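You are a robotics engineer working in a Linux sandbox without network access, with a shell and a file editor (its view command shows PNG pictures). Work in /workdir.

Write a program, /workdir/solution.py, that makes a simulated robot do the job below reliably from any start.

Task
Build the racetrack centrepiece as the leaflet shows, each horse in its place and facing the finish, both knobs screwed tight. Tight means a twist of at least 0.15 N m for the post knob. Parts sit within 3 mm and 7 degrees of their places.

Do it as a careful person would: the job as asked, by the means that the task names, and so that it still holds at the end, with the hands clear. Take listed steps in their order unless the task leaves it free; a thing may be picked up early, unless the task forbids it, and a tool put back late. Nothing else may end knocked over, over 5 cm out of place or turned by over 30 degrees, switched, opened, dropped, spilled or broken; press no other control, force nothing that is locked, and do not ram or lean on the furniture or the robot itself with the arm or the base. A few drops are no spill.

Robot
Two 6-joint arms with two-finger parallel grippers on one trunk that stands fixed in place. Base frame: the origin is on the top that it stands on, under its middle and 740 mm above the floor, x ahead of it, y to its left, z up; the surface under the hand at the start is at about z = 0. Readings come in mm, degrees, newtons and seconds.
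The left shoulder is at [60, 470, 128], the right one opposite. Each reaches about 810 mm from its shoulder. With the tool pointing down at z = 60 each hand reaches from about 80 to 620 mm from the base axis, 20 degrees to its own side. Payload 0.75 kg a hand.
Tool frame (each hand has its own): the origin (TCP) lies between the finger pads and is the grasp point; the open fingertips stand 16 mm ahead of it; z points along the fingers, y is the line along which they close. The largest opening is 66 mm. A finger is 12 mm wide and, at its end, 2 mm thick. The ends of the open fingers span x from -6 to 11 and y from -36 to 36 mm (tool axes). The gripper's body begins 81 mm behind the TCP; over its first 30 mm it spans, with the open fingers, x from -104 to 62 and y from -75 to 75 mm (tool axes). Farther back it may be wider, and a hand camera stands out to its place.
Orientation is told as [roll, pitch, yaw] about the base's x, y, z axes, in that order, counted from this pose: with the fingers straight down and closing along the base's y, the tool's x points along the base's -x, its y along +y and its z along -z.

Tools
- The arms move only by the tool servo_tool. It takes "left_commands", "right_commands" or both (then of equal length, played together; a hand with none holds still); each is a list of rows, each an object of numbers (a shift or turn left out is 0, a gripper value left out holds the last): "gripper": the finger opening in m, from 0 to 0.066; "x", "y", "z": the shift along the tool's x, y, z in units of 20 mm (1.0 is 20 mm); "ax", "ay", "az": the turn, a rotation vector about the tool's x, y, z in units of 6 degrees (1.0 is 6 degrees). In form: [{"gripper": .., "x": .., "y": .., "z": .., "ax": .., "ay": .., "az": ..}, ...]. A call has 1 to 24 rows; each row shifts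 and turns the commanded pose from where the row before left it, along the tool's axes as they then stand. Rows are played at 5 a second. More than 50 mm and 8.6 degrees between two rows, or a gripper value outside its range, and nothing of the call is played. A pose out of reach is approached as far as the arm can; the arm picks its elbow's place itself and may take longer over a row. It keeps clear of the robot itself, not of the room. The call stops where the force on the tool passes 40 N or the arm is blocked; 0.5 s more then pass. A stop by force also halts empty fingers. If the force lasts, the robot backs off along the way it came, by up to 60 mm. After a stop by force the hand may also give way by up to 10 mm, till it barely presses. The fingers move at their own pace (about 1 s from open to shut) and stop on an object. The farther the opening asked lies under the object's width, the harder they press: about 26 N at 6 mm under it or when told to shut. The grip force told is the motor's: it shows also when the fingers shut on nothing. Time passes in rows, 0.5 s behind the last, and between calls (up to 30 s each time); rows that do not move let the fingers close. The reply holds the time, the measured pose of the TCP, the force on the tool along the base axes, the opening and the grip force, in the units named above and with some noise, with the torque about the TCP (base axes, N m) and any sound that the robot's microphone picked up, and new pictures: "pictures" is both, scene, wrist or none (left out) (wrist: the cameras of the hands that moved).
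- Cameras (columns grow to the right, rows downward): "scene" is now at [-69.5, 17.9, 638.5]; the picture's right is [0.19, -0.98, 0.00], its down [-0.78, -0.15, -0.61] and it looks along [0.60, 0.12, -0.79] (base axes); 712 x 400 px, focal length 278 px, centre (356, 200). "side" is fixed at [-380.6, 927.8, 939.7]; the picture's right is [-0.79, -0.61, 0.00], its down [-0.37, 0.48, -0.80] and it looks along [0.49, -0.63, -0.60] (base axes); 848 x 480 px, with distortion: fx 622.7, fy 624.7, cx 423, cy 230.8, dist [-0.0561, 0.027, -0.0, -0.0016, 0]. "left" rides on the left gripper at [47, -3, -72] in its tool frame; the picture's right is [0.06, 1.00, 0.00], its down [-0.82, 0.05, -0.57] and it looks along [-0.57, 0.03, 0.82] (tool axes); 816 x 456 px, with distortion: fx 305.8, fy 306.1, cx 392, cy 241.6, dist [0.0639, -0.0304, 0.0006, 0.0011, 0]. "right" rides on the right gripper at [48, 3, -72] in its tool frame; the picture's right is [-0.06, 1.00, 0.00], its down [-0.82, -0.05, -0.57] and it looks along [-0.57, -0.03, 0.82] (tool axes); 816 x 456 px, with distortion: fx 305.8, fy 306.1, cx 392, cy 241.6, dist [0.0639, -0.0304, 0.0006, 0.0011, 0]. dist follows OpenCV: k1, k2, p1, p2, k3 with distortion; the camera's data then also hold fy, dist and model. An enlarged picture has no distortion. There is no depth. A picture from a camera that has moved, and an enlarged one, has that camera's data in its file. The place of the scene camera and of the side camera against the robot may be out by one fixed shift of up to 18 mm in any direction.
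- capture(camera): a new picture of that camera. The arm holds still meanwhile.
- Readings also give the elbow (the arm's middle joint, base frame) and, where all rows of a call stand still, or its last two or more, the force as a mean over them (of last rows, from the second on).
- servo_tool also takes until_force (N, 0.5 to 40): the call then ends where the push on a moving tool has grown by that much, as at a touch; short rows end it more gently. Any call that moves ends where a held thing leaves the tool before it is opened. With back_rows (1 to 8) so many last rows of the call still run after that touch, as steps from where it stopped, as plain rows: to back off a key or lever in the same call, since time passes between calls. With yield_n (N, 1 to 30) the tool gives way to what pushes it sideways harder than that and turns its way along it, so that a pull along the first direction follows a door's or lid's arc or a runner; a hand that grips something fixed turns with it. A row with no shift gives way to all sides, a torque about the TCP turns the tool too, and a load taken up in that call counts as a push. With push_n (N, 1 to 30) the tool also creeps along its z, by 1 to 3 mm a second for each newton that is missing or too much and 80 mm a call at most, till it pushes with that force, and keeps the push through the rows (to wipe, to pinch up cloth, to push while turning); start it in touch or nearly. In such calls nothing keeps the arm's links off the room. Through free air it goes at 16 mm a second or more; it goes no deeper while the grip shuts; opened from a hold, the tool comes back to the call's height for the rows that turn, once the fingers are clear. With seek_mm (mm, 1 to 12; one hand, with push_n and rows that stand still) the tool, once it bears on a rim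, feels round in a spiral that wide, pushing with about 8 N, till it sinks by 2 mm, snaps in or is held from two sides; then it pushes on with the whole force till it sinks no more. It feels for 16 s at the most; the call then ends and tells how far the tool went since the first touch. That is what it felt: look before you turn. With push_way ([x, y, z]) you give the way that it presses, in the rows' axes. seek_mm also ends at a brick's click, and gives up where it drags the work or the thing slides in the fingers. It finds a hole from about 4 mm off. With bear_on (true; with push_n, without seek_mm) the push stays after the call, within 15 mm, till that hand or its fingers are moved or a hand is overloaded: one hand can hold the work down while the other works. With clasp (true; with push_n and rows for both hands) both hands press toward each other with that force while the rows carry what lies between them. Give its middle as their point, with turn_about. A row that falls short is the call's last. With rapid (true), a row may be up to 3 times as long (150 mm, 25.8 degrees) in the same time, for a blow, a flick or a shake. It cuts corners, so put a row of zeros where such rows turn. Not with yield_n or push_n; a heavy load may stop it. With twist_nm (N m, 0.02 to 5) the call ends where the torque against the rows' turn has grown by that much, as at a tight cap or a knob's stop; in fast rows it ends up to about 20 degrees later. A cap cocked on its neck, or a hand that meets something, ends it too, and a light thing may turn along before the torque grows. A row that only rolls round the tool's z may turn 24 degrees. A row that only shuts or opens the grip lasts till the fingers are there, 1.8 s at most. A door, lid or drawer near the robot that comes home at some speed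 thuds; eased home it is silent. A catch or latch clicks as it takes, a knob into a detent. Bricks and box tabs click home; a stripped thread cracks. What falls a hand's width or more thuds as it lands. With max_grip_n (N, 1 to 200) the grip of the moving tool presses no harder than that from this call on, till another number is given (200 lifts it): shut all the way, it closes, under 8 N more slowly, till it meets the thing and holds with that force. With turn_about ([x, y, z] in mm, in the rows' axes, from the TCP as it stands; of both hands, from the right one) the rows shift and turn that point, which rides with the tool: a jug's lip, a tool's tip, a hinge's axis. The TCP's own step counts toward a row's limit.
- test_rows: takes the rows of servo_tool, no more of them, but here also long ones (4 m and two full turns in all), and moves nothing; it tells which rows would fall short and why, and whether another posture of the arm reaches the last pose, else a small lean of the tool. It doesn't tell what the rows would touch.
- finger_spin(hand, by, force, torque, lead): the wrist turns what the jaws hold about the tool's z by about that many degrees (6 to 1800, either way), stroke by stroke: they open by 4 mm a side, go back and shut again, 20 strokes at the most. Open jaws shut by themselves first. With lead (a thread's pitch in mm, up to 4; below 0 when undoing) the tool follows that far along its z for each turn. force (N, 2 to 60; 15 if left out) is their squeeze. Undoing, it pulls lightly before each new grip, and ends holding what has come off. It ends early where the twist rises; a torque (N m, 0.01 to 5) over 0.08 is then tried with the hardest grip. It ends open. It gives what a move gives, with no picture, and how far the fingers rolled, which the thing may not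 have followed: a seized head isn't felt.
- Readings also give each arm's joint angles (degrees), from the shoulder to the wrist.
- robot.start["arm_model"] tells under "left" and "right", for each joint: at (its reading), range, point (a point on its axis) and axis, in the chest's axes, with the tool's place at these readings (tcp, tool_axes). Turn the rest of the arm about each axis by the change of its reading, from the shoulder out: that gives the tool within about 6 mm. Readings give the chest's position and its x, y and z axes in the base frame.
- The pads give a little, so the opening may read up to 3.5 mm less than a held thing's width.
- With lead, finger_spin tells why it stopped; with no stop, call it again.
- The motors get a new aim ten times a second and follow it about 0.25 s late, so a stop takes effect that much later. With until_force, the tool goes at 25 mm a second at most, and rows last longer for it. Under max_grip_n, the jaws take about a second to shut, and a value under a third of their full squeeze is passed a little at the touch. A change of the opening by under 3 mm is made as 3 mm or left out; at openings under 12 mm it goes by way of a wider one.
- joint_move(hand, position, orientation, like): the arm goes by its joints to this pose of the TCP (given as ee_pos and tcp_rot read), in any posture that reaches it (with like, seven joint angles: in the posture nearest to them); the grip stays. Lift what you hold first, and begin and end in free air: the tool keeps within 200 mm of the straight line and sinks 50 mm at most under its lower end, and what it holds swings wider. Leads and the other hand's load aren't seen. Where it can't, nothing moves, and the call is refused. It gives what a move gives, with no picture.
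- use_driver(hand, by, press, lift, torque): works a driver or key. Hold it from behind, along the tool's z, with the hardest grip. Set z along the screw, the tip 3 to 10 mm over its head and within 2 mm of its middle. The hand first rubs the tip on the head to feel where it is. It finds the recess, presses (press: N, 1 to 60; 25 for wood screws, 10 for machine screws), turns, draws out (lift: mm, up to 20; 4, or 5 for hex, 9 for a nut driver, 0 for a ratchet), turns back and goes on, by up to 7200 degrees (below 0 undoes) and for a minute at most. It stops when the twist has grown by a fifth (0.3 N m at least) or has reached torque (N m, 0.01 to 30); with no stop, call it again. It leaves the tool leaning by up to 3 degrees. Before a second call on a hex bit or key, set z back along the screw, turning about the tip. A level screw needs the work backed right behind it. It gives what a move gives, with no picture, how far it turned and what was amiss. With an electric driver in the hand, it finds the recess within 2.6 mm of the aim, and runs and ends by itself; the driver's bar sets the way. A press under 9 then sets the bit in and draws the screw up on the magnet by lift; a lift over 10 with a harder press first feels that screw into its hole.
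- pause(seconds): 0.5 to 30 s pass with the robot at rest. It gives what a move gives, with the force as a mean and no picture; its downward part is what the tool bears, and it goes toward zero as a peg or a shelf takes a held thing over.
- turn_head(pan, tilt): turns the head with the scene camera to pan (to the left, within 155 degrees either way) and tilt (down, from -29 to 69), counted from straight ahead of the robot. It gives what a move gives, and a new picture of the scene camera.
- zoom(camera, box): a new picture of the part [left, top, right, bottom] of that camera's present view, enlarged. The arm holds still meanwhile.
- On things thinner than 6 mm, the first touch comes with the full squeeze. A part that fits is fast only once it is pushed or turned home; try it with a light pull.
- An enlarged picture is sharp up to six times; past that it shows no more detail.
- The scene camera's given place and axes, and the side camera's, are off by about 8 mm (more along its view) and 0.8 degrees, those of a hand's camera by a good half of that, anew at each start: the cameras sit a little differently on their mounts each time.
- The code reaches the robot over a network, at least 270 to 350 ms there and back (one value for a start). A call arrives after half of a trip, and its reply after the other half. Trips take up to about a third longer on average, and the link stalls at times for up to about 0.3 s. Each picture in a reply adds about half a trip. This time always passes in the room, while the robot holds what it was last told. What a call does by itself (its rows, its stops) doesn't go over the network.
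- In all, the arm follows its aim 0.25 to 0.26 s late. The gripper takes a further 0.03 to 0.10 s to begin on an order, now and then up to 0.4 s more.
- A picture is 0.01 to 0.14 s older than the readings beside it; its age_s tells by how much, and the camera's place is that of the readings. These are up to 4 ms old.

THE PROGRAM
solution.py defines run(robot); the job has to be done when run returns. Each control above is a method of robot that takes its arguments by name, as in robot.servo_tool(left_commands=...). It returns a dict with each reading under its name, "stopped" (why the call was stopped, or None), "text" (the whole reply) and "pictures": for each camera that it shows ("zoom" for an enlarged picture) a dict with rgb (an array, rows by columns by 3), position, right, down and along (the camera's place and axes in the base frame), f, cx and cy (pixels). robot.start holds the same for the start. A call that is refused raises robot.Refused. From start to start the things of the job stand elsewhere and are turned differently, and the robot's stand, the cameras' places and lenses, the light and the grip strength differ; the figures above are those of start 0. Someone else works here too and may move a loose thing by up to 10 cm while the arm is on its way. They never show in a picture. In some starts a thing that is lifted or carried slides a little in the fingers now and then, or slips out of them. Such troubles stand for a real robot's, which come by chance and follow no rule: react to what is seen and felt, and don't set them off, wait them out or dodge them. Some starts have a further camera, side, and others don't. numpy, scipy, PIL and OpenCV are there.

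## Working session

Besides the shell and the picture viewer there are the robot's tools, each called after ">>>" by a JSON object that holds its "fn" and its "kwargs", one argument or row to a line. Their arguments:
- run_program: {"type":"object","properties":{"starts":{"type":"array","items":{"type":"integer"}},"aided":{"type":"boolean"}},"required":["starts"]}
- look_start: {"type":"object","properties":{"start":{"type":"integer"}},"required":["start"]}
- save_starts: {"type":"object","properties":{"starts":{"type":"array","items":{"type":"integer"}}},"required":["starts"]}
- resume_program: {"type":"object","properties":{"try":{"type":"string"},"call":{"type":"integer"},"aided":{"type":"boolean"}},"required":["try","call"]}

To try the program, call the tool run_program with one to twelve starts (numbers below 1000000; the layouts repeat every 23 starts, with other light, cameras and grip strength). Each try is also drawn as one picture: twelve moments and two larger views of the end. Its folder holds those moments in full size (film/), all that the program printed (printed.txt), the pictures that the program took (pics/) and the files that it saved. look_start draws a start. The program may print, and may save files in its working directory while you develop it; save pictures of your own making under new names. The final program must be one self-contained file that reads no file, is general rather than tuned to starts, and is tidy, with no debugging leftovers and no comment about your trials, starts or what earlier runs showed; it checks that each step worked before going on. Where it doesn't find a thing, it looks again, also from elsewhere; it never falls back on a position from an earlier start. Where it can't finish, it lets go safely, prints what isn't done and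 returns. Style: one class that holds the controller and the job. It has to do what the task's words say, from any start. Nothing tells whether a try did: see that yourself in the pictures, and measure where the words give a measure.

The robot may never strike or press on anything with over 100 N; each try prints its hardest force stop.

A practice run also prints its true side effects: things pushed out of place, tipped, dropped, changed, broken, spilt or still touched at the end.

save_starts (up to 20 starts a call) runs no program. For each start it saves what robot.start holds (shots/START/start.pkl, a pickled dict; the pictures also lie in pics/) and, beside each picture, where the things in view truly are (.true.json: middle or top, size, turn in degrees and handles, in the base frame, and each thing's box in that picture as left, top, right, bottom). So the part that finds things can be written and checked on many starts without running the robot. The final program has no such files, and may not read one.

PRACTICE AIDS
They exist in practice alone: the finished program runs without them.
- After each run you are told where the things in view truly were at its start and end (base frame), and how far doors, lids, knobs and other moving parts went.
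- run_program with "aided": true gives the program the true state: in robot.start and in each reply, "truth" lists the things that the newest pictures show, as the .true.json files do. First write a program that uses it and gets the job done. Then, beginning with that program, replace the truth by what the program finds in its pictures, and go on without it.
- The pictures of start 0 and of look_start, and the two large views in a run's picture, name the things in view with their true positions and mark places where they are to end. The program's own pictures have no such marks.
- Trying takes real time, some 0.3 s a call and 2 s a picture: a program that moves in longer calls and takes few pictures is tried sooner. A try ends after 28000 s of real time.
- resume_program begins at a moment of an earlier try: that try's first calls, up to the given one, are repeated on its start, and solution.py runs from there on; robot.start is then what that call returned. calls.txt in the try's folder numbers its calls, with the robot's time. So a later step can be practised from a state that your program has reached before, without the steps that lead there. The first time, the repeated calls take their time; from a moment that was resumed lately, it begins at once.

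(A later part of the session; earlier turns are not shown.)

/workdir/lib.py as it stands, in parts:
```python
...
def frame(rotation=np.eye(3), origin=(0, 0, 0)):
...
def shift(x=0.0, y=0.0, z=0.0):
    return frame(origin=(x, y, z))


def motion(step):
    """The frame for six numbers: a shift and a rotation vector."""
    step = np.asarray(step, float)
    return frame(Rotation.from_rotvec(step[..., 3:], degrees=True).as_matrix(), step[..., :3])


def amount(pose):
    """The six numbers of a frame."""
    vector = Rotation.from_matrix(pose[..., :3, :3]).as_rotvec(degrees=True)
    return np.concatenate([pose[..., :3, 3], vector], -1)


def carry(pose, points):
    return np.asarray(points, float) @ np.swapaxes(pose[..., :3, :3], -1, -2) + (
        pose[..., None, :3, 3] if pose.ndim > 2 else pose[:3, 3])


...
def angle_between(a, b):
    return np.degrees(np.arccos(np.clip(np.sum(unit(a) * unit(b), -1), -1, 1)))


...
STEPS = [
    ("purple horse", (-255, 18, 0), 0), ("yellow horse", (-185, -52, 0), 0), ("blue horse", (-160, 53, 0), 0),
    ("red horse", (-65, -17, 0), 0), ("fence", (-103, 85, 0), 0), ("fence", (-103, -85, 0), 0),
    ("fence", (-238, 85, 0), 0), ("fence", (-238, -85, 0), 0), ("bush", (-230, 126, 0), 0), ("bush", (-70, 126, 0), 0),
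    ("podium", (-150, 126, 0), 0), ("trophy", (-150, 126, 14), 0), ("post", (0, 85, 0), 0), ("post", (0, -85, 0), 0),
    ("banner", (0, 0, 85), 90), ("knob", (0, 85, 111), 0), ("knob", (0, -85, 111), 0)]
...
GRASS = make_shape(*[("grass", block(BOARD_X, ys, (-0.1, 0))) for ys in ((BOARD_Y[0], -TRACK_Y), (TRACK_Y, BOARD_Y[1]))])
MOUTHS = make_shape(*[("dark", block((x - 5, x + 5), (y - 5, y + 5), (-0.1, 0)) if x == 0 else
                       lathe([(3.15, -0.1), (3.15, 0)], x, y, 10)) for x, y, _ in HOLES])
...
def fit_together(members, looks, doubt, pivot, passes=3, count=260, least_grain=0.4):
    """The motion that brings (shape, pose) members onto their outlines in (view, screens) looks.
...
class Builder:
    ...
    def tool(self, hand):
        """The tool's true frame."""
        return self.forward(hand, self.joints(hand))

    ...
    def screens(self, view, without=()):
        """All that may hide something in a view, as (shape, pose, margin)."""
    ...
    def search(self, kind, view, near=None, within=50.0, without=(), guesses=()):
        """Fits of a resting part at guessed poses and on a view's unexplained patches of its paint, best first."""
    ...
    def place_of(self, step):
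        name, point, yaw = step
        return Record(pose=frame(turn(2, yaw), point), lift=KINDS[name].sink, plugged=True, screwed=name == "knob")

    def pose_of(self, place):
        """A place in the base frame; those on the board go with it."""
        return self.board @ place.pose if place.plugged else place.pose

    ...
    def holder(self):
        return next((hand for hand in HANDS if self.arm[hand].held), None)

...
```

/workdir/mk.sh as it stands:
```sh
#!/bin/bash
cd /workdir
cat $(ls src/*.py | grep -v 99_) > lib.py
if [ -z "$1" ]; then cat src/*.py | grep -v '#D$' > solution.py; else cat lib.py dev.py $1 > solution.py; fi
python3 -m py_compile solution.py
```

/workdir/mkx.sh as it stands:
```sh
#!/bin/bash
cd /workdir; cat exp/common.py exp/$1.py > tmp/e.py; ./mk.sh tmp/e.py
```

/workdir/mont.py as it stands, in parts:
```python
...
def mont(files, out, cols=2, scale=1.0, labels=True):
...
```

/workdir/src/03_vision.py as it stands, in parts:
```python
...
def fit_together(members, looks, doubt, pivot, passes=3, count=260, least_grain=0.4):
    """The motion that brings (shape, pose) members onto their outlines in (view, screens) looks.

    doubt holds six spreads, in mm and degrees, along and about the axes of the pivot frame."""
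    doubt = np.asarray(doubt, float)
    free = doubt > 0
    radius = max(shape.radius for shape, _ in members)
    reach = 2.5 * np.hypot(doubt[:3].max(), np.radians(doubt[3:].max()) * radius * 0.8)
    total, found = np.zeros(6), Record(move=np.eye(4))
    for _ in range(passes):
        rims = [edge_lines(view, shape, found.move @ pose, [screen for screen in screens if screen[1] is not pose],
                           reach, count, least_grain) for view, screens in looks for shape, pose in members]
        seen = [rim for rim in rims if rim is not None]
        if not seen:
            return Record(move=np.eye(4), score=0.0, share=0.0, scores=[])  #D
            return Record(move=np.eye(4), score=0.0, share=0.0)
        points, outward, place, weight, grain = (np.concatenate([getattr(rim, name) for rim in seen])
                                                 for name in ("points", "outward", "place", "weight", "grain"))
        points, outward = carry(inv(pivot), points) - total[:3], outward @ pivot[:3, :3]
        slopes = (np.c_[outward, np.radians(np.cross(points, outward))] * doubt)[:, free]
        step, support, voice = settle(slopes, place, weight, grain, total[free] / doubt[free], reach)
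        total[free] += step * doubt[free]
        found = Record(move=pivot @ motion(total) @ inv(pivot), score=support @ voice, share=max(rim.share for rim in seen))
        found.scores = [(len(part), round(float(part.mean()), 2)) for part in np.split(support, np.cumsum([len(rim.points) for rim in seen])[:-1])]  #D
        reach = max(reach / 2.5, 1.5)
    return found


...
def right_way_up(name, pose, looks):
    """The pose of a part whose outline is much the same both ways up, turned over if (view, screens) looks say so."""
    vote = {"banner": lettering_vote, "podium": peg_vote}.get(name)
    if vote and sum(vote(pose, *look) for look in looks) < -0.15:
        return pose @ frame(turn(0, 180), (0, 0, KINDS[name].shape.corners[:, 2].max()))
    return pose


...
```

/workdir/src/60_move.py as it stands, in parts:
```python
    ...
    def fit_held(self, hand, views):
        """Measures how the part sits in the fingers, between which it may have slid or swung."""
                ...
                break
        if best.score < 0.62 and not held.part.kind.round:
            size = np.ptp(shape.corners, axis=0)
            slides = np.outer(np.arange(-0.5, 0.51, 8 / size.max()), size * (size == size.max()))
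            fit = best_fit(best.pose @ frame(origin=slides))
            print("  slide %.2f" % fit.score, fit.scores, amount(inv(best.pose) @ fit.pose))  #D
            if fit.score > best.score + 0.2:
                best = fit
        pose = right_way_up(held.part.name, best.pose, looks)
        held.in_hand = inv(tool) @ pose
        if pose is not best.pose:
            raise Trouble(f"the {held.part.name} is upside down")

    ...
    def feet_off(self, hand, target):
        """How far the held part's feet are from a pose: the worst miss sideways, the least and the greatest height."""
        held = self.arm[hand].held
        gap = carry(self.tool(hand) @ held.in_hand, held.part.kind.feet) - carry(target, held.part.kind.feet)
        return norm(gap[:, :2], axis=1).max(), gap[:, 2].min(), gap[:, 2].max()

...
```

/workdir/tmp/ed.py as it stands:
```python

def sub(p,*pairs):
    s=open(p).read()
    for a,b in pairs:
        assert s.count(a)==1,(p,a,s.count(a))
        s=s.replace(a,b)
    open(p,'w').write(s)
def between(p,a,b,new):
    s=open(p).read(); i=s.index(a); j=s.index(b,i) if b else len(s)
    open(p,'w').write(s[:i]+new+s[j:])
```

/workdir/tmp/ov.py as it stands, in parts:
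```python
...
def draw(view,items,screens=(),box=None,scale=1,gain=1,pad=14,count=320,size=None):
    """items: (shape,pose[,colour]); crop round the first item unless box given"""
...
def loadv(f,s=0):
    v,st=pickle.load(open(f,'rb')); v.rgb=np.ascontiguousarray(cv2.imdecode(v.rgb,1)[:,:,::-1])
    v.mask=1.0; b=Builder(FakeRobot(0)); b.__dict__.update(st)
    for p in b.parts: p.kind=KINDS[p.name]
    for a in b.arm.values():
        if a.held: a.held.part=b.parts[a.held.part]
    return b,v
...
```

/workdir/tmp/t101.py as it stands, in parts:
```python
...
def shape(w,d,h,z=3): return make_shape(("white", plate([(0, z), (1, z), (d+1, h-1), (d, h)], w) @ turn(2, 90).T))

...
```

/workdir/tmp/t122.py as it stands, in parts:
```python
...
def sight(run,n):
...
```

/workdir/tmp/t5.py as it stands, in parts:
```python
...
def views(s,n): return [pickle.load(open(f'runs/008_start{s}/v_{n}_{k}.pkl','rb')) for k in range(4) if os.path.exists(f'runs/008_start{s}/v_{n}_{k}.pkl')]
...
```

```bash
cd /workdir && cat > tmp/e1.py <<'EOF'
from ed import *
sub("src/03_vision.py",
("""            return Record(move=np.eye(4), score=0.0, share=0.0, scores=[])  #D
            return Record(move=np.eye(4), score=0.0, share=0.0)
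""",
"""            return Record(move=np.eye(4), score=0.0, share=0.0, supports=np.zeros(len(rims)), scores=[])  #D
            return Record(move=np.eye(4), score=0.0, share=0.0, supports=np.zeros(len(rims)))
"""),
("""        found = Record(move=pivot @ motion(total) @ inv(pivot), score=support @ voice, share=max(rim.share for rim in seen))
""",
"""        by_rim = np.split(support, np.cumsum([len(rim.points) if rim else 0 for rim in rims])[:-1])
        found = Record(move=pivot @ motion(total) @ inv(pivot), score=support @ voice, share=max(rim.share for rim in seen),
                       supports=np.array([votes.sum() / max(len(votes), 1) for votes in by_rim]))
"""))
sub("src/60_move.py",
("""        pose = right_way_up(held.part.name, best.pose, looks)
""",
"""        if len(views) > 1 and best.supports[1:].max() < 0.5 < best.supports[0]:  # The distant views do not make the part out.
            self.fit_held(hand, views[:1])
            return
        pose = right_way_up(held.part.name, best.pose, looks)
"""))
EOF
python3 tmp/e1.py && ./mkx.sh e9 && cat > tmp/t124.py <<'EOF'
from t122 import *
for a in sys.argv[1:]:
    run,n=a.split(':'); b,h,views,error,place=sight(run,int(n))
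    print(a); b.fit_held(h,views)
    print('   ->',amount(inv(error@b.pose_of(place))@b.tool(h)@b.arm[h].held.in_hand)[:3], b.feet_off(h,error@b.pose_of(place)), angle_between((b.tool(h)@b.arm[h].held.in_hand)[:3,2],(0,0,1)))
EOF
python3 tmp/t124.py 036_start1017:{347,391,434,507} 036_start1014:406 036_start1020:402 035_start1019:418 035_start1015:375
```

```text
036_start1017:347
  held 0.72 [(122, 0.87), (66, 0.42)] [ 2.25  0.05 -0.82  0.49 15.81  0.09]
  held 0.72 [(122, 0.88), (65, 0.41)] [ 0.04 -0.07  0.04  0.44  0.44  0.03]
  held 0.89 [(119, 0.89)] [-0.04 -0.01 -0.12  0.01 -0.57  0.  ]
   -> [-0.11 -1.8  17.49] (np.float64(1.924124436362416), np.float64(17.49105519741078), np.float64(17.49105519741078)) 0.7390573359514685
036_start1017:391
  held 0.68 [(121, 0.83), (71, 0.44)] [ 2.21  0.12 -0.87  0.22 15.37  0.05]
  held 0.71 [(124, 0.84), (71, 0.45)] [ 0.    0.    0.04  0.18  0.26 -0.03]
  held 0.87 [(120, 0.86)] [-0.05  0.03 -0.05  0.11 -0.57  0.  ]
   -> [-0.47 -1.28 20.23] (np.float64(1.4747682849500487), np.float64(20.227086251712542), np.float64(20.227086251712542)) 0.6563967922928587
036_start1017:434
  held 0.72 [(137, 0.83), (74, 0.51)] [ 1.89  0.03 -1.1   0.9  14.72  0.11]
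  held 0.73 [(137, 0.84), (73, 0.5)] [-0.04 -0.07  0.06  0.53  0.13  0.01]
   -> [-0.65  0.39 23.91] (np.float64(3.258237491585795), np.float64(24.27418023140327), np.float64(24.27418023140327)) 14.703259974625631
036_start1017:507
  held 0.68 [(121, 0.85), (78, 0.43)] [ 1.13 -0.04  0.57 -0.33  9.24  0.01]
  held 0.69 [(122, 0.85), (77, 0.43)] [ 0.22  0.02 -0.08 -0.13  1.52  0.03]
  held 0.87 [(121, 0.87)] [-0.03  0.01 -0.13 -0.14 -0.67  0.07]
   -> [-1.31 -1.95 23.22] (np.float64(2.455058902455435), np.float64(23.21612035425622), np.float64(23.21612035425622)) 0.5752381892635712
036_start1014:406
  held 0.64 [(124, 0.8), (8, 0.02), (67, 0.42)] [-1.74 -0.14  1.45  0.27  3.59 -0.03]
  held 0.82 [(122, 0.81)] [-2.42 -0.12  1.58  0.14  0.28  0.04]
   -> [ 0.19 -1.8   2.07] (np.float64(1.764473084741193), np.float64(2.0655597609552547), np.float64(2.0655597609552547)) 0.37235942464594235
036_start1020:402
  held 0.67 [(130, 0.81), (57, 0.35)] [ 0.85 -0.1  -2.99  0.4   0.36  0.08]
  held 0.84 [(127, 0.83)] [ 0.62 -0.12 -2.68  0.1  -0.65  0.01]
   -> [ 0.91 -3.36  2.93] (np.float64(3.817422937618917), np.float64(2.928993067467214), np.float64(2.928993067467214)) 1.727182944113098
035_start1019:418
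  held 0.50 [(102, 0.5), (75, 0.49)] [-1.08 -0.91 -1.26  0.5   3.78  0.11]
  held 0.73 [(86, 0.73)] [-2.6   1.99 -0.78  0.23  0.35  0.08]
   -> [ 1.47 -3.68 -0.51] (np.float64(4.220469041694674), np.float64(-0.5129873722684923), np.float64(-0.5129873722684923)) 1.3239141746236553
035_start1015:375
  held 0.57 [(90, 0.72), (108, 0.47)] [-0.58  0.11  0.54  0.24  2.36  0.03]
  held 0.74 [(88, 0.73)] [ 0.    0.04 -0.24  0.14  1.14 -0.  ]
   -> [ 0.48 -0.66  7.81] (np.float64(1.081765808711798), np.float64(7.80161608095672), np.float64(7.80161608095672)) 0.7599446726006975
```

```bash
cd /workdir && sed -i 's/best.supports\[1:\].max() < 0.5 < best/best.supports[1:].max() < 0.52 < best/' src/60_move.py && awk '/PICK banner/{p=1} /  put/{if(p){print; exit}} p' runs/036_start1014/log.txt | grep -vE "stands|error" | cut -c1-150 | head -130
```

```text
[508] PICK banner right slant 0 width 18 skew 0 cost 0.1 at [ 575.6 -346.3   -0.5] t 759.6
  look banner 0.90 0.73 [-2.45  0.27 -1.93  0.    0.   -0.1 ]
  settle [-0.7  -0.66 -2.89] 0.96
  settle [-0.84 -0.5  -1.05] 0.98
  grip 17.0 of 18
  held 0.96 [(170, 0.96)] [-2.08  0.37  2.81  0.08 -0.35 -0.16]
[518] MOVE right cost 0.1 goal t 779.2
  board 0.76 [0.02 0.19 0.   0.   0.   0.04]
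  held 0.67 [(165, 0.44), (112, 0.4), (239, 0.95)] [-0.25  0.73 -5.48 -0.6   0.38  1.04]
  [524] OFF miss 2.58 height 51.83 [-0.23  0.9  51.03  0.45  0.53 -1.12]
  settle [ 0.38 -0.11 -0.01] 0.41
  dip [ 0.16  1.18 30.73] [4.9, 4.2, 5.9]
  held 0.87 [(169, 0.81), (114, 0.78), (240, 0.97)] [-0.36 -0.6   4.45  0.4   0.18 -0.69]
  [529] OFF miss 1.19 height 26.50 [ 0.49  0.09 26.38 -0.14  0.08  0.65]
  settle [ 0.37 -0.54 -1.26] 0.70
  settle [-0.65  0.   -1.08] 0.66
  dip [ 0.68 -0.54 22.09] [0.6, 0.0, 3.9]
  held 0.70 [(168, 0.46), (111, 0.63), (239, 0.92)] [ 1.06  0.25 -3.82  0.19 -2.69  0.59]
  [535] OFF miss 1.06 height 30.29 [ 0.09 -0.36 26.07 -0.35 -2.84 -0.5 ]
  settle [ 0.28 -0.57 -0.18] 0.99
  settle [ 0.13 -0.28 -0.02] 0.65
  dip [-0.94  1.05 22.62] [2.0, 2.6, 13.9]
  held 0.69 [(130, 0.44), (112, 0.53), (232, 0.89)] [ 0.32  0.04 -2.48  0.36 -4.56  0.42]
  [541] OFF miss 1.52 height 32.20 [ 0.36  1.13 25.3  -0.17 -4.66 -0.17]
  settle [ 0.07 -0.28 -0.22] 0.45
  dip [ 0.23  2.04 24.91] [1.9, 1.1, 13.4]
  held 0.68 [(119, 0.42), (118, 0.54), (231, 0.88)] [ 0.43 -0.07 -0.58  0.05 -4.36  0.02]
  [546] OFF miss 2.48 height 32.51 [ 0.5   2.19 25.72  0.74 -4.58 -0.08]
  settle [-0.72  0.11 -0.91] 0.74
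  settle [-0.66  0.1  -0.84] 0.68
  dip [-0.55  0.41 24.43] [0.8, 2.1, 8.5]
  held 0.67 [(114, 0.43), (123, 0.44), (228, 0.9)] [-0.18  0.16 -0.72 -0.47 -4.39  0.31]
  [552] OFF miss 1.38 height 31.92 [ 0.35  0.46 25.29  0.6  -4.47 -0.5 ]
  draw 30.9 30.3
[553] TROUBLE the banner does not go in
  board 0.76 [-0.    0.08  0.    0.    0.    0.01]
[559] MOVE right cost 0.4 goal t 830.7
  board 0.76 [-0.  0.  0.  0.  0.  0.]
  held 0.64 [(116, 0.42), (124, 0.4), (228, 0.89)] [-0.42  0.05 -0.04 -0.34  0.04 -0.19]
  [565] OFF miss 0.88 height 45.84 [ 0.83  0.2  45.63  0.22  0.15  0.08]
  settle [ 0.37 -0.45  1.01] 0.81
  settle [-0.61  0.24  0.63] 0.68
  dip [ 1.23  0.81 36.82] [3.4, 2.7, 18.4]
  held 0.68 [(135, 0.59), (115, 0.39), (226, 0.9)] [ 1.78 -0.34  0.15 -1.78  3.27 -1.48]
  [571] OFF miss 2.14 height 41.47 [-0.58  0.66 37.02  2.74  3.02  0.85]
  draw 6.4 5.3
  settle [-0.02  0.07  1.87] 0.20
  dip [ 0.04  0.28 32.69] [2.6, 0.8, 7.8]
  held 0.68 [(152, 0.63), (113, 0.36), (226, 0.88)] [-2.49  0.48  0.66 -1.42  6.5  -0.47]
  [577] OFF miss 1.87 height 40.75 [ 1.25  0.7  31.32  1.48  6.37  0.02]
  draw 17.1 16.2
  settle [ 0.54 -0.12 -0.93] 0.56
  dip [-0.09  0.31 32.16] [5.6, 4.3, 3.1]
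  held 0.69 [(156, 0.62), (112, 0.3), (226, 0.91)] [-0.21  0.09  0.05 -0.24  0.37  0.04]
  [583] OFF miss 0.57 height 32.38 [-0.08  0.41 31.98  0.47  0.27 -0.1 ]
  settle [0.13 0.51 3.26] 0.59
  settle [0.17 0.53 3.3 ] 0.60
  settle [0.25 0.86 3.37] 0.96
  settle [0.39 0.98 3.41] 1.10
  dip [ 1.74  2.89 31.55] [3.2, 2.9, 20.8]
  held 0.66 [(131, 0.71), (116, 0.09), (238, 0.95)] [ 1.47 -0.41  6.66  1.94 -4.03  0.23]
  [591] OFF miss 2.24 height 32.99 [ 0.34  1.75 25.6  -0.79 -4.99  0.28]
  settle [-0.39 -1.   -2.18] 1.20
  settle [-0.59  0.19  0.69] 0.71
  settle [-0.24  0.2   0.22] 0.36
  dip [-1.23  0.32 25.03] [2.5, 3.1, 11.8]
  held 0.91 [(136, 0.85), (116, 0.86), (238, 0.97)] [-1.2  -0.12 -2.14  2.29  0.06  0.23]
  [598] OFF miss 0.98 height 26.57 [ 0.91  0.08 26.55 -2.23 -0.02  0.18]
  draw 14.8 13.0
[599] TROUBLE the banner does not go in
  board 0.76 [-0.02 -0.    0.    0.    0.    0.  ]
[605] MOVE right cost 0.2 goal t 890.8
  board 0.76 [-0. -0.  0.  0.  0. -0.]
  held 0.72 [(134, 0.47), (117, 0.48), (239, 0.95)] [ 0.37  0.55 -1.17 -0.07  1.24  0.84]
  [611] OFF miss 3.94 height 48.39 [ 0.11  2.19 46.41 -0.06  1.34 -1.18]
  settle [-0.1  -0.54 -0.65] 0.63
  dip [-0.27  0.68 30.51] [1.2, 1.2, 4.2]
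  held 0.67 [(129, 0.41), (122, 0.39), (238, 0.94)] [ 0.27  0.43 -1.47 -0.5  -0.11  0.46]
  [616] OFF miss 1.18 height 32.00 [-0.26  0.63 31.9   0.4  -0.07 -0.35]
  settle [ 0.79 -0.53  0.69] 1.01
  settle [ 0.54 -0.34  0.36] 0.70
  dip [ 0.09  0.47 24.85] [1.8, 2.0, 10.1]
  held 0.66 [(120, 0.42), (121, 0.41), (236, 0.91)] [ 0.43 -0.05 -0.06 -0.07 -4.3   0.13]
  [622] OFF miss 0.82 height 32.22 [ 0.29  0.56 25.42  0.38 -4.59 -0.01]
  settle [-0.39 -0.46 -0.52] 0.74
  settle [ 0.08 -1.39 -1.09] 1.61
  settle [-0.08  0.1  -0.92] 0.20
  dip [ 0.77 -0.56 22.16] [3.2, 2.3, 0.5]
  held 0.74 [(119, 0.44), (118, 0.62), (237, 0.95)] [ 0.54 -0.49  1.55  1.09 -2.83 -0.37]
  [629] OFF miss 2.84 height 25.48 [ 0.44 -1.3  20.72 -1.15 -3.22  0.96]
  settle [-0.64 -0.43 -1.7 ] 0.77
  settle [ 0.13 -0.62 -1.13] 0.76
  settle [ 0.28 -0.88 -1.21] 0.93
  settle [ 0.15 -0.42 -1.5 ] 0.56
  dip [ 0.2   0.47 20.51] [1.7, 0.7, 1.9]
  held 0.78 [(124, 0.53), (122, 0.69), (238, 0.94)] [-0.53 -0.09  1.11 -0.25  0.17 -0.36]
  [637] OFF miss 1.25 height 19.88 [ 0.65  0.37 19.42  0.25  0.31  0.48]
  push [0.23 0.45 2.86] [3.9, 0.8, 19.9]
  held 0.91 [(129, 0.85), (114, 0.87), (219, 0.97)] [-1.48 -0.41  2.37  0.71  0.23 -0.32]
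  [641] OFF miss 1.06 height 0.11 [ 0.82 -0.02  0.09 -0.22 -0.02  0.44]
  put 0.87 [(193, 0.87), (200, 0.79), (229, 0.96)] [ 0.74 -0.53 -0.07 -0.16  0.08  0.13]
```

```bash
cd /workdir && awk '/PICK banner/{p=1} /\[541\] OFF/{if(p){print; exit}} p' runs/036_start1014/log.txt | grep -E "error|OFF|held" | cut -c1-170; cat > tmp/t125.py <<'EOF'
from t122 import *
ims=[]
for a in sys.argv[1:]:
    run,n=a.split(':'); b,h,views,error,place=sight(run,int(n))
    for v in views:
        H,W=v.rgb.shape[:2]
        it=[(b.arm[h].held.part.kind.shape,b.tool(h)@b.arm[h].held.in_hand,(0,255,255),1),(GRASS,error@b.board),(MOUTHS,error@b.board)]
        it+=[(p.kind.shape,error@p.pose,(255,0,255)) for p in b.parts if p.pose is not None and p.plugged and carry(inv(v.pose),p.pose[:3,3])[2]>30]
        ims.append(draw(v,it,b.screens(v),box=np.array([0,0,W,H]),size=(660,370),count=200))
mont(ims,'tmp/a.png',3)
EOF
rm -f tmp/a.png; python3 tmp/t125.py 036_start1014:524 036_start1014:529 035_start1012:945
```

```text
  held 0.96 [(170, 0.96)] [-2.08  0.37  2.81  0.08 -0.35 -0.16]
  error 0.90 [(41, 0.96), (111, 0.87)] [ 0.18 -0.26 -0.08 -0.02 -0.    0.07]
  error 0.75 [(90, 0.49), (116, 0.83), (151, 0.91), (107, 0.73)] [ 0.26  0.72 -0.71  0.36 -0.11  0.09]
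  error 0.74 [(207, 0.82), (204, 0.69)] [ 2.28 -1.43  1.27 -0.01  0.07  0.02]
  held 0.67 [(165, 0.44), (112, 0.4), (239, 0.95)] [-0.25  0.73 -5.48 -0.6   0.38  1.04]
  [524] OFF miss 2.58 height 51.83 [-0.23  0.9  51.03  0.45  0.53 -1.12]
  error 0.86 [(24, 0.96), (113, 0.83)] [ 0.23  0.14 -0.19 -0.06  0.02  0.09]
  error 0.76 [(71, 0.62), (117, 0.84), (106, 0.9), (85, 0.72)] [ 0.01  0.57  0.27  0.18  0.07 -0.08]
  error 0.79 [(21, 0.88), (206, 0.85), (207, 0.69)] [ 2.2   2.18 -1.08 -0.01  0.01  0.08]
  held 0.87 [(169, 0.81), (114, 0.78), (240, 0.97)] [-0.36 -0.6   4.45  0.4   0.18 -0.69]
  [529] OFF miss 1.19 height 26.50 [ 0.49  0.09 26.38 -0.14  0.08  0.65]
  error 0.87 [(21, 0.96), (120, 0.85)] [ 0.38  0.08 -0.18 -0.06  0.02  0.07]
  error 0.75 [(66, 0.66), (116, 0.82), (98, 0.88), (70, 0.66)] [ 0.15  0.57  0.21  0.15  0.04 -0.01]
  error 0.68 [(23, 0.46), (197, 0.8), (194, 0.6)] [ 2.66 -1.07 -0.43 -0.05 -0.07 -0.27]
  held 0.70 [(168, 0.46), (111, 0.63), (239, 0.92)] [ 1.06  0.25 -3.82  0.19 -2.69  0.59]
  [535] OFF miss 1.06 height 30.29 [ 0.09 -0.36 26.07 -0.35 -2.84 -0.5 ]
  error 0.87 [(118, 0.87)] [-0.18 -0.03 -0.12 -0.02 -0.02  0.  ]
  error 0.73 [(66, 0.65), (117, 0.84), (93, 0.86), (69, 0.62)] [-0.3   0.37  0.67  0.12  0.18 -0.17]
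  error 0.65 [(20, 0.48), (197, 0.77), (194, 0.55)] [ 2.75 -2.62  0.97 -0.05 -0.07 -0.23]
  held 0.69 [(130, 0.44), (112, 0.53), (232, 0.89)] [ 0.32  0.04 -2.48  0.36 -4.56  0.42]
  [541] OFF miss 1.52 height 32.20 [ 0.36  1.13 25.3  -0.17 -4.66 -0.17]
```

View /workdir/tmp/a.png

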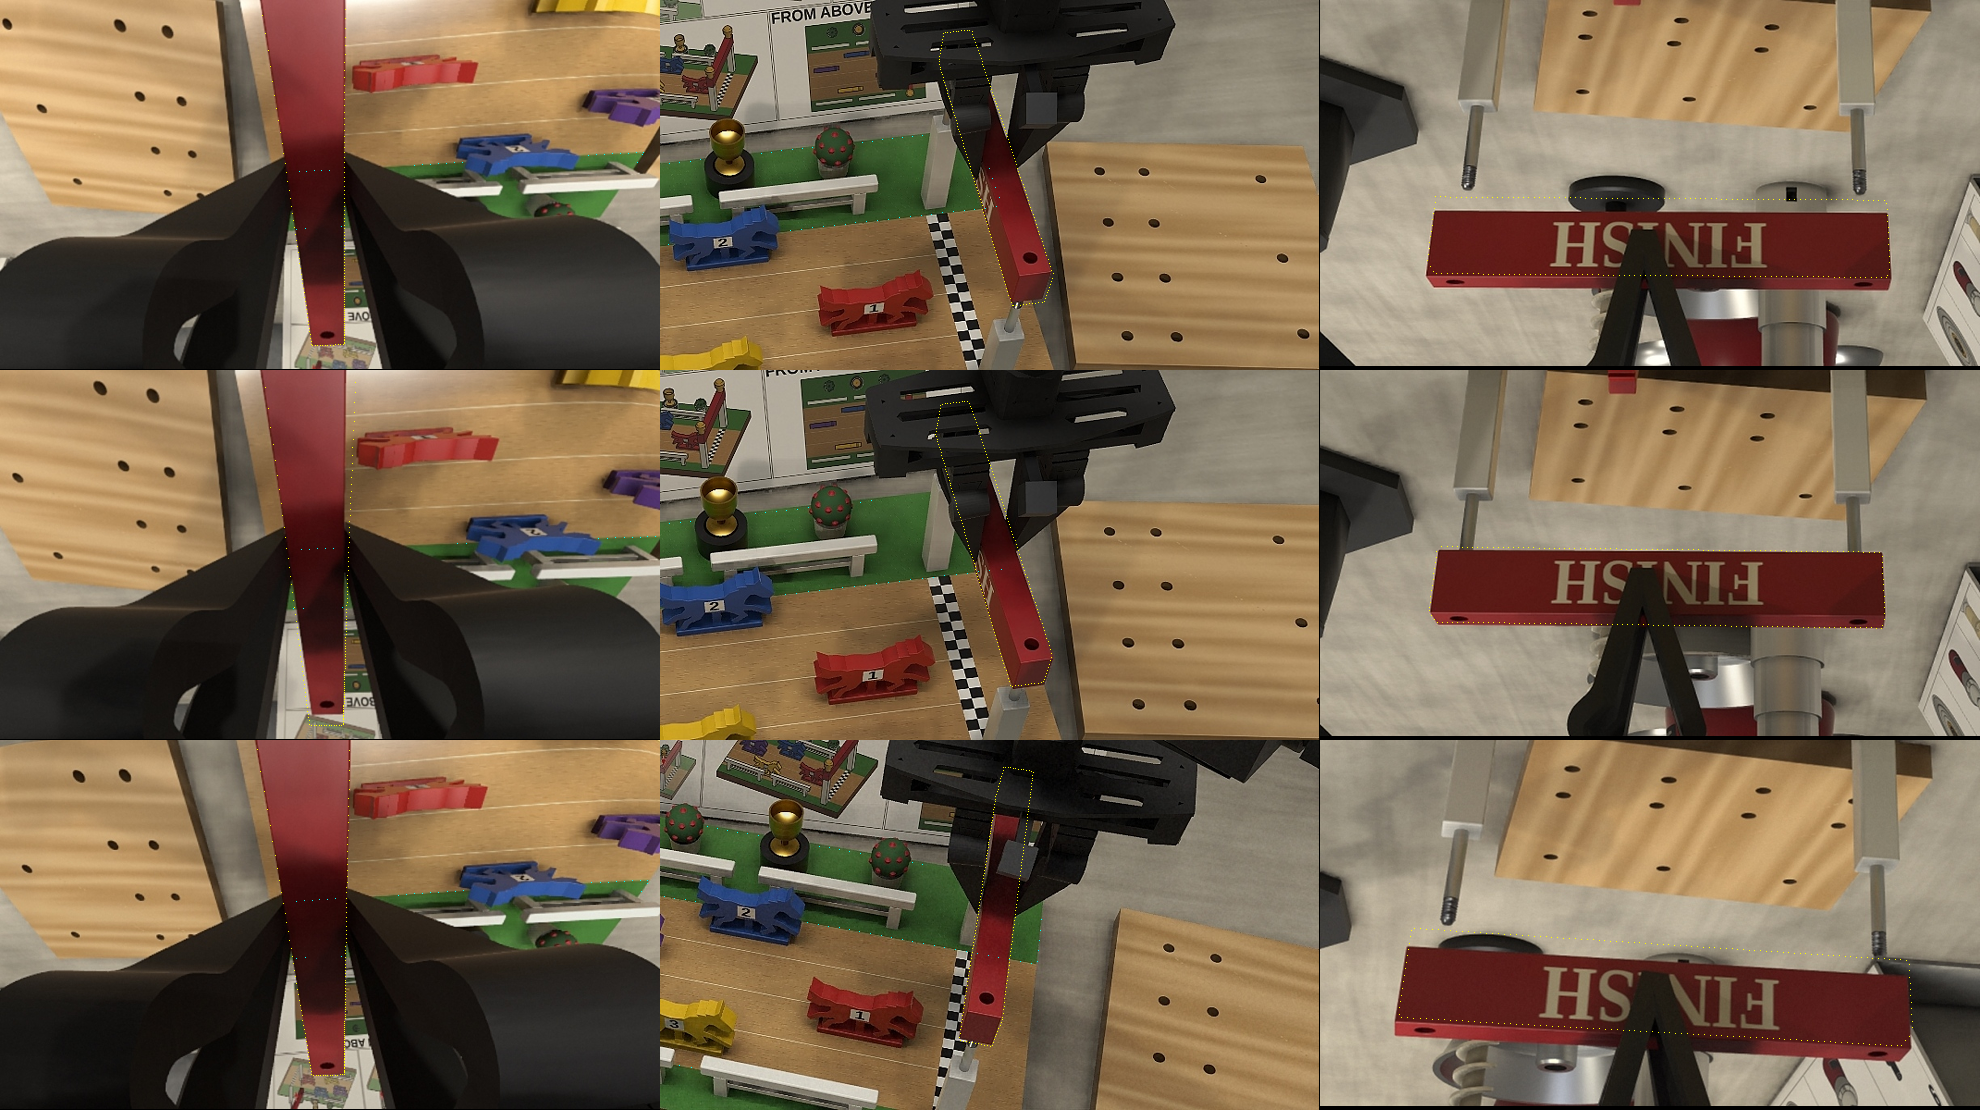

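```bash
cd /workdir && ./mkx.sh e9 && cat > tmp/t126.py <<'EOF'
from t122 import *
import re
def sights(run,kind):
    name=None; out=[]
    for l in open(f'runs/{run}/log.txt'):
        m=re.search(r'PICK (.*) (left|right) slant (\d+)',l)
        if m: name=m[1]
        m=re.search(r'\[(\d+)\] OFF',l)
        if m and name==kind: out.append(int(m[1]))
    return out
if __name__=='__main__':
  for run in sys.argv[1:]:
    for n in sights(run,'banner')[:4]:
        b,v=loadv(glob.glob(f'runs/{run}/v/{n:04d}_*.pkl')[0]); h=b.holder(); held=b.arm[h].held
        held.part.pose=b.tool(h)@held.in_hand
        place=b.place_of([s for s in STEPS if s[0]=='banner'][0]); near=b.pose_of(place)[:3,3]
        built=[p for p in b.parts if p.plugged and norm((p.pose[:3,3]-near)[:2])<110]
        marks=[(GRASS,b.board),(MOUTHS,b.board)]+[(p.kind.shape,p.pose) for p in built]
        pivot=frame(v.pose[:3,:3],near); s=''
        fb=fit_together([(held.part.kind.shape,held.part.pose)],[(v,b.screens(v))],(4,4,1,0,0,3),pivot,4,300)
        s+=' ban %.2f %s |'%(fb.score,amount(inv(pivot)@fb.move@pivot)[:2].round(1))
        for dy,sl in ((0,1.5),(0,4),(-4,1.5),(4,1.5)):
            m0=pivot@shift(y=dy)@inv(pivot); vv=Record(**{**vars(v),'pose':inv(m0)@v.pose})
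            f=fit_together(marks,[(vv,b.screens(vv))],(sl,sl,1,.2,.2,.3),pivot,4,500)
            s+=' %.3f %s'%(f.score,amount(inv(pivot)@m0@f.move@pivot)[:2].round(1))
        print(run[-4:],n,s)
EOF
python3 tmp/t126.py 036_start10{14,17,20,24,25,27,28} 035_start10{12,21}
```

```text
1014 524  ban 0.94 [2.  3.2] | 0.691 [2.2 0.3] 0.738 [ 2.3 -1.3] 0.730 [ 2.3 -2.2] 0.752 [2.2 2.5]
1014 529  ban 0.97 [ 2.2 -1.1] | 0.728 [ 2.3 -1.8] 0.724 [ 2.3 -1.9] 0.717 [ 2.3 -2.5] 0.765 [2.2 2.2]
1014 535  ban 0.98 [2.9 3.5] | 0.686 [ 2.6 -1.1] 0.676 [ 2.7 -2.4] 0.663 [ 2.7 -2.4] 0.689 [2.5 2.1]
1014 541  ban 0.89 [5.  0.7] | 0.651 [ 2.7 -2.3] 0.656 [ 2.7 -2.6] 0.664 [ 2.7 -2.6] 0.670 [2.6 2. ]
1017 688  ban 0.95 [-0.6  1.9] | 0.678 [0.2 0.4] 0.645 [ 0.3 -3.6] 0.648 [ 0.3 -3.7] 0.676 [0.2 0.6]
1017 693  ban 0.95 [0.7 1.1] | 0.767 [0.  0.5] 0.768 [0.  0.5] 0.678 [ 0.1 -3.6] 0.763 [0.  0.6]
1017 698  ban 0.95 [2.2 1.1] | 0.732 [0.  0.5] 0.732 [0.  0.5] 0.677 [ 0.1 -3.5] 0.721 [0.  0.6]
1017 706  ban 0.95 [1.3 1.2] | 0.750 [-0.   0.7] 0.750 [-0.   0.7] 0.668 [ 0.1 -3.5] 0.745 [-0.   0.8]
1020 545  ban 0.93 [-0.3  1. ] | 0.739 [ 0.9 -0.6] 0.739 [ 0.9 -0.6] 0.738 [ 0.9 -0.7] 0.737 [ 0.9 -0.4]
1020 552  ban 0.93 [ 1.  -0.4] | 0.736 [ 0.9 -0.7] 0.736 [ 0.9 -0.7] 0.720 [ 0.9 -1.3] 0.713 [ 0.9 -0.4]
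1020 557  ban 0.91 [-1.  -0.8] | 0.650 [ 0.9 -0.6] 0.651 [ 0.9 -0.6] 0.621 [ 0.9 -5.3] 0.642 [ 0.9 -0.5]
1020 562  ban 0.93 [-0.6 -0.3] | 0.662 [ 0.9 -0.6] 0.662 [ 0.9 -0.6] 0.659 [ 0.9 -0.7] 0.652 [ 0.9 -0.4]
1024 591  ban 0.97 [-1.4  1.6] | 0.746 [0.3 0.8] 0.746 [0.3 0.9] 0.746 [0.3 0.7] 0.748 [0.3 1. ]
1024 596  ban 0.95 [1.  0.5] | 0.760 [0.4 0.1] 0.760 [0.5 0.1] 0.755 [ 0.5 -0.1] 0.713 [0.4 1. ]
1024 601  ban 0.94 [-0.9 -0.3] | 0.740 [0.2 0.6] 0.739 [0.2 0.6] 0.756 [0.2 0.5] 0.721 [0.2 0.7]
1024 606  ban 0.97 [-0.   0.4] | 0.784 [0.4 0.7] 0.783 [0.4 0.7] 0.779 [0.4 0.5] 0.769 [0.4 0.8]
1025 687  ban 0.97 [-1.2  2.1] | 0.756 [0.  1.3] 0.755 [0.  1.3] 0.693 [ 0.2 -3.6] 0.754 [0.  1.4]
1025 695  ban 0.95 [1.6 0.7] | 0.753 [0.1 1. ] 0.754 [0.1 1. ] 0.683 [ 0.2 -2.8] 0.745 [0.  1.1]
1025 700  ban 0.96 [1.3 1.1] | 0.752 [-0.  1.] 0.753 [-0.  1.] 0.659 [ 0.1 -2.8] 0.749 [-0.   1.1]
1025 704  ban 0.97 [1.5 1. ] | 0.595 [1.3 0.9] 0.595 [1.3 0.9] 0.490 [ 1.4 -1.8] 0.597 [1.3 1. ]
1027 555  ban 0.96 [-1.8  2.4] | 0.792 [-0.4  0.6] 0.792 [-0.4  0.6] 0.703 [-0.4 -3.8] 0.790 [-0.4  0.7]
1027 560  ban 0.93 [-0.1  1.1] | 0.805 [-0.3  0.4] 0.805 [-0.3  0.4] 0.793 [-0.3  0.2] 0.798 [-0.3  0.5]
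1027 566  ban 0.92 [-0.2  1. ] | 0.780 [-0.3  0.6] 0.780 [-0.3  0.6] 0.768 [-0.3  0.4] 0.772 [-0.3  0.7]
1027 570  ban 0.93 [-1.5  1.1] | 0.790 [-1.   0.8] 0.789 [-1.   0.8] 0.787 [-1.   0.6] 0.776 [-1.   0.9]
1028 517  ban 0.95 [-1.1  0.3] | 0.767 [-0.4 -1.4] 0.764 [-0.4 -1.4] 0.764 [-0.4 -1.5] 0.765 [-0.4 -1.2]
1028 523  ban 0.95 [-0.6 -0.5] | 0.763 [-0.4 -1.3] 0.764 [-0.4 -1.4] 0.757 [-0.4 -1.5] 0.750 [-0.4 -1.2]
1028 531  ban 0.94 [-2.  -0.9] | 0.715 [-0.8 -1.4] 0.716 [-0.8 -1.5] 0.647 [-0.9 -5.8] 0.697 [-0.8 -1.3]
1028 536  ban 0.94 [-2.5 -1.4] | 0.738 [-1.1 -0.7] 0.733 [-1.1 -0.7] 0.732 [-1.1 -0.9] 0.724 [-1.1 -0.6]
1012 945  ban 0.91 [-0.9  5.7] | 0.716 [ 0.5 -0.1] 0.715 [ 0.5 -0.1] 0.735 [ 0.5 -1.1] 0.741 [0.4 4.2]
1012 950  ban 0.97 [0.6 0.1] | 0.718 [ 0.6 -0.4] 0.718 [ 0.6 -0.4] 0.711 [ 0.7 -1.4] 0.701 [0.5 4. ]
1012 958  ban 0.87 [2.4 0.2] | 0.616 [ 1.6 -1. ] 0.628 [ 1.6 -1.1] 0.623 [ 1.5 -1.2] 0.591 [1.5 4.3]
1012 963  ban 0.88 [ 3.7 -1.1] | 0.662 [ 1.5 -0.8] 0.666 [ 1.5 -0.9] 0.670 [ 1.5 -1.1] 0.625 [1.4 4.3]
1021 536  ban 0.89 [-3.6  5.6] | 0.693 [-1.2 -1.5] 0.701 [-1.2 -1.6] 0.706 [-1.2 -1.7] 0.720 [-1.3  3.3]
1021 542  ban 0.83 [-2.8 -1.7] | 0.656 [-0.9 -1.6] 0.695 [-0.9  2.4] 0.681 [-0.8 -2.7] 0.681 [-0.9  2.5]
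1021 548  ban 0.95 [-0.7  3.1] | 0.682 [-1.3 -1. ] 0.682 [-1.3 -1.1] 0.648 [-1.3 -1.5] 0.734 [-1.4  3.1]
1021 554  ban 0.85 [-1.2 -1.1] | 0.744 [-1.4  2.9] 0.746 [-1.4  3. ] 0.667 [-1.4 -1.9] 0.725 [-1.5  3. ]
```

```bash
cd /workdir && sed -n 1,60p src/02_shapes.py | cut -c1-170; sed -n 186,232p src/02_shapes.py | cut -c1-190; grep -n "def outline" -A40 src/03_vision.py | cut -c1-170
```

```text
# ---------------------------------------------------------------- shapes, as unions of convex solids

def block(xs, ys, zs):
    return np.array([(x, y, z) for x in xs for y in ys for z in zs], float)


def plate(profile, half):
    return np.array([(x, y, z) for x, z in profile for y in (-half, half)], float)


def lathe(profile, x=0.0, y=0.0, sides=20):
    ring = np.radians(np.arange(sides) * 360 / sides)
    gain = 2 / (1 + np.cos(np.pi / sides))
    return np.array([(x + gain * r * np.cos(a), y + gain * r * np.sin(a), z) for r, z in profile for a in ring])


def peg(x=0.0):
    return "wood", lathe([(3, 0), (3, 1.3 - PEG), (1.7, -PEG)], x, sides=10)


def faces(points):
    """The outward planes of a convex solid."""
    planes = ConvexHull(points).equations
    return planes[np.sort(np.unique(planes.round(3) + 0.0, axis=0, return_index=True)[1])]


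def bulk(points):
    """The planes of a simple solid, filled up to a common count, for collision checks."""
    planes = faces(points)
    return planes[np.arange(10) % len(planes)]


def make_shape(*solids, coarse=None, bore=0.0):
    """A shape from (paint, corners) pairs.

    coarse gives simple solids round it in place of its bounding box. bore is the radius of a hole in the underside
    of a piece of turned metal, whose sharp edges show from close by even within its outline."""
    edges, sides, paints = [], [], []
    for paint, points in solids:
        hull = ConvexHull(points)
        for facet, neighbours in enumerate(hull.neighbors):
            for corner, other in enumerate(neighbours):
                if facet < other and hull.equations[facet, :3] @ hull.equations[other, :3] < 0.99999:
                    edges.append(points[np.delete(hull.simplices[facet], corner)])
                    sides.append(hull.equations[[facet, other]])
                    paints.append(paint)
    ring = lathe([(bore, 0)]) if bore else np.zeros((0, 3))
    for ends in zip(ring, np.roll(ring, 1, 0)):
        edges.append(ends)
        sides.append([(0, 0, -1, -20), (*sum(ends), -1e6)])
        paints.append("bore")
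    sides = np.array(sides)
    planes = [faces(points) for _, points in solids]
    corners = np.concatenate([points for _, points in solids])
    low, high = corners.min(0), corners.max(0)
    return Record(
        solids=[points for _, points in solids], coats=[paint for paint, _ in solids],
        corners=corners, middle=(low + high) / 2, radius=norm(high - low) / 2,
        edges=np.array(edges), sides=sides, paints=np.array(paints),
        sharp=(bore > 0) & (angle_between(sides[:, 0, :3], sides[:, 1, :3]) > 48),
    "black", 24, holds=[(0, 11, 38, 5)], rests=[UPRIGHT, (1, 32.5), (1, 180), (1, 90)])
KINDS["trophy"] = make_kind(
    make_shape(("gold", lathe([(11, 0), (11, 6.5), (3, 10)])), ("gold", lathe([(3, 9), (3, 19)], sides=10)),
               ("gold", lathe([(4, 18), (10, 21.7), (12.5, 29.5), (13, 42)]))),
    "gold", 24, 6, holds=[(0, 34, 26, 6), (0, 3, 22, 4)], rests=[UPRIGHT, (1, 87), (1, 180)])
KINDS["post"] = make_kind(
    make_shape(("white", block((-8, 8), (-8, 8), (0, 85))), ("wood", block((-4.8, 4.8), (-4.8, 4.8), (-PEG, 0))),
               ("glossy", lathe([(3, 85), (3, 118), (1.6, 120)], sides=10))),
    "white", 4, span=7, holds=[(0, 62, 16, 4), (0, 46, 16, 4), (0, 22, 16, 4)], rests=[UPRIGHT, (1, 90)])
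KINDS["banner"] = make_kind(
    make_shape(("red", block((-96, 96), (-9, 9), (0, 26)))),
    "red", 2, 35, span=85, holds=[(x, 13, 18, 5) for x in (0, -30, 30)],
    edge_holds=[(x, 13, 26, 4) for x in (0, -45, 45)], rests=[UPRIGHT, (0, 90)])
KINDS["knob"] = make_kind(
    make_shape(("gold", lathe([(7.9, 10.8), (11.7, 14.3), (12.2, 24), (9.7, 28.4), (3.4, 31)])),
               ("gold", lathe([(7.9, 0), (7.9, 16)])), bore=3.3),
    "gold", 24, 9, holds=[(0, 20, 25, 6), (0, 3.5, 16, 4), (0, 22, 25, 4.5)],
    rests=[(1, 93), UPRIGHT, (1, 73), (1, 126), (1, 162), (1, 180)])


def swap_costs(kind, giver, width):
    """How awkward it is to take a part from fingers at the frame giver, for each of its twists and grasps."""
    takers = inv(giver) @ kind.symmetry[:, None] @ kind.grasps
    angle = angle_between(takers[..., :3, 2], (0, 0, 1))
    cost = np.where((angle > 58) & (angle < 142), ((angle - 90) / 45) ** 2, np.inf)
    room = np.full(cost.shape, 9.0)
    for grip, (giver_slack, taker_slack) in product(np.unique(kind.widths), ((0, HANDOVER_SLACK), (HANDOVER_SLACK, 0))):
        pair = fingers(round(width + giver_slack)), fingers(round(grip + taker_slack))
        for back in (0, 20):
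            poses = shift(z=back * (giver_slack > 0)) @ takers @ shift(z=-back * (taker_slack > 0))
            for one, other, relation in ((*pair, poses), (*pair[::-1], inv(poses))):
                live = np.isfinite(cost) & (kind.widths == grip) & (room > 2.5)
                solids = np.r_[one.bulk, PALM_SHAPE.bulk]
                room[live] = np.minimum(room[live], gaps(solids, relation[live], other.skins + PALM_SKIN, 9.0))
    return np.where(room > 2.5, cost + ((9 - room) / 3.5) ** 2, np.inf)


@cache
def swap_table(name):
    """The cost of handing a part over from each of its grasps to each other one."""
    kind = KINDS[name]
    coarse = Record(**{**vars(kind), "symmetry": kind.symmetry[::3 if kind.round else 1]})
    return np.array([swap_costs(coarse, grasp, width).min(0) for grasp, width in zip(kind.grasps, kind.widths)])


# The leaflet's steps: each part with its place in the board's frame.
STEPS = [
41:def outline(shape, pose, view, screens=(), count=320):
42-    """Points on what the view shows of a shape's outline, with their outward directions."""
43-    camera = view.pose[:3, 3]
44-    facing = shape.sides @ np.r_[carry(inv(pose), camera), 1] > 0
45-    sharp = shape.sharp & (norm(pose[:3, 3] - camera) < 120)
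46-    rim = np.flatnonzero(facing.any(1) & (sharp | ~facing.all(1)))
47-    ends = carry(pose, shape.edges[rim])
48-    along = ends[:, 1] - ends[:, 0]
49-    lengths = norm(np.cross(along, unit(ends[:, 0] - camera)), axis=1)
50-    reach, spacing = np.cumsum(lengths), max(lengths.sum() / count, 0.8)
51-    marks = np.arange(spacing / 2, reach.max(initial=0), spacing)
52-    edge = np.searchsorted(reach, marks)
53-    points = ends[edge, 1] - along[edge] * ((reach[edge] - marks) / lengths[edge])[:, None]
54-    outward = unit(np.cross(along[edge], points - camera))
55-    outward *= np.sign(np.sum(outward * (shape.sides[rim[edge], :, :3].sum(1) @ pose[:3, :3].T), 1))[:, None]
56-    keep = enters(shape, pose, camera, points + 0.4 * outward) >= np.where(
57-        sharp[rim[edge]], 1 - 1.2 / norm(points - camera, axis=1), np.inf)
58-    whole = max(keep.sum(), 1)
59-    keep &= in_picture(view, project(view, points), 4) & (unit(points - camera) @ view.pose[:3, 2] > 0.55)
60-    keep[keep] = in_sight(camera, points[keep], screens)
61-    return Record(points=points[keep], outward=outward[keep], along=unit(along[edge][keep]),
62-                  paints=shape.paints[rim[edge]][keep], share=keep.sum() / whole)
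63-
64-
65-def paint_match(rgb, paint):
66-    """From 0 to 1, how well colours agree with a paint."""
67-    hue, saturation, value = np.moveaxis(cv2.cvtColor(rgb.astype(np.float32) / 255, cv2.COLOR_RGB2HSV), -1, 0)
68-    (middle, spread), *ranges = PAINTS[paint]
69-    match = np.clip((spread - np.abs((hue - middle + 180) % 360 - 180)) / 8 + 0.5, 0, 1)
70-    for level, (low, high) in zip((saturation, value), ranges):
71-        match *= np.clip(np.minimum(level - low, high - level) / 0.1 + 0.5, 0, 1)
72-    return match
73-
74-
75-def edge_lines(view, shape, pose, screens, reach, count, grain):
76-    """Looks across a shape's outline in a view; gives the edges met, in mm outwards, and how much each counts."""
77-    rim = outline(shape, pose, view, screens, count)
78-    if len(rim.points) < 6:
79-        return None
80-    pixels = project(view, rim.points)
81-    along = unit(project(view, rim.points + 0.1 * rim.along) - pixels)
```

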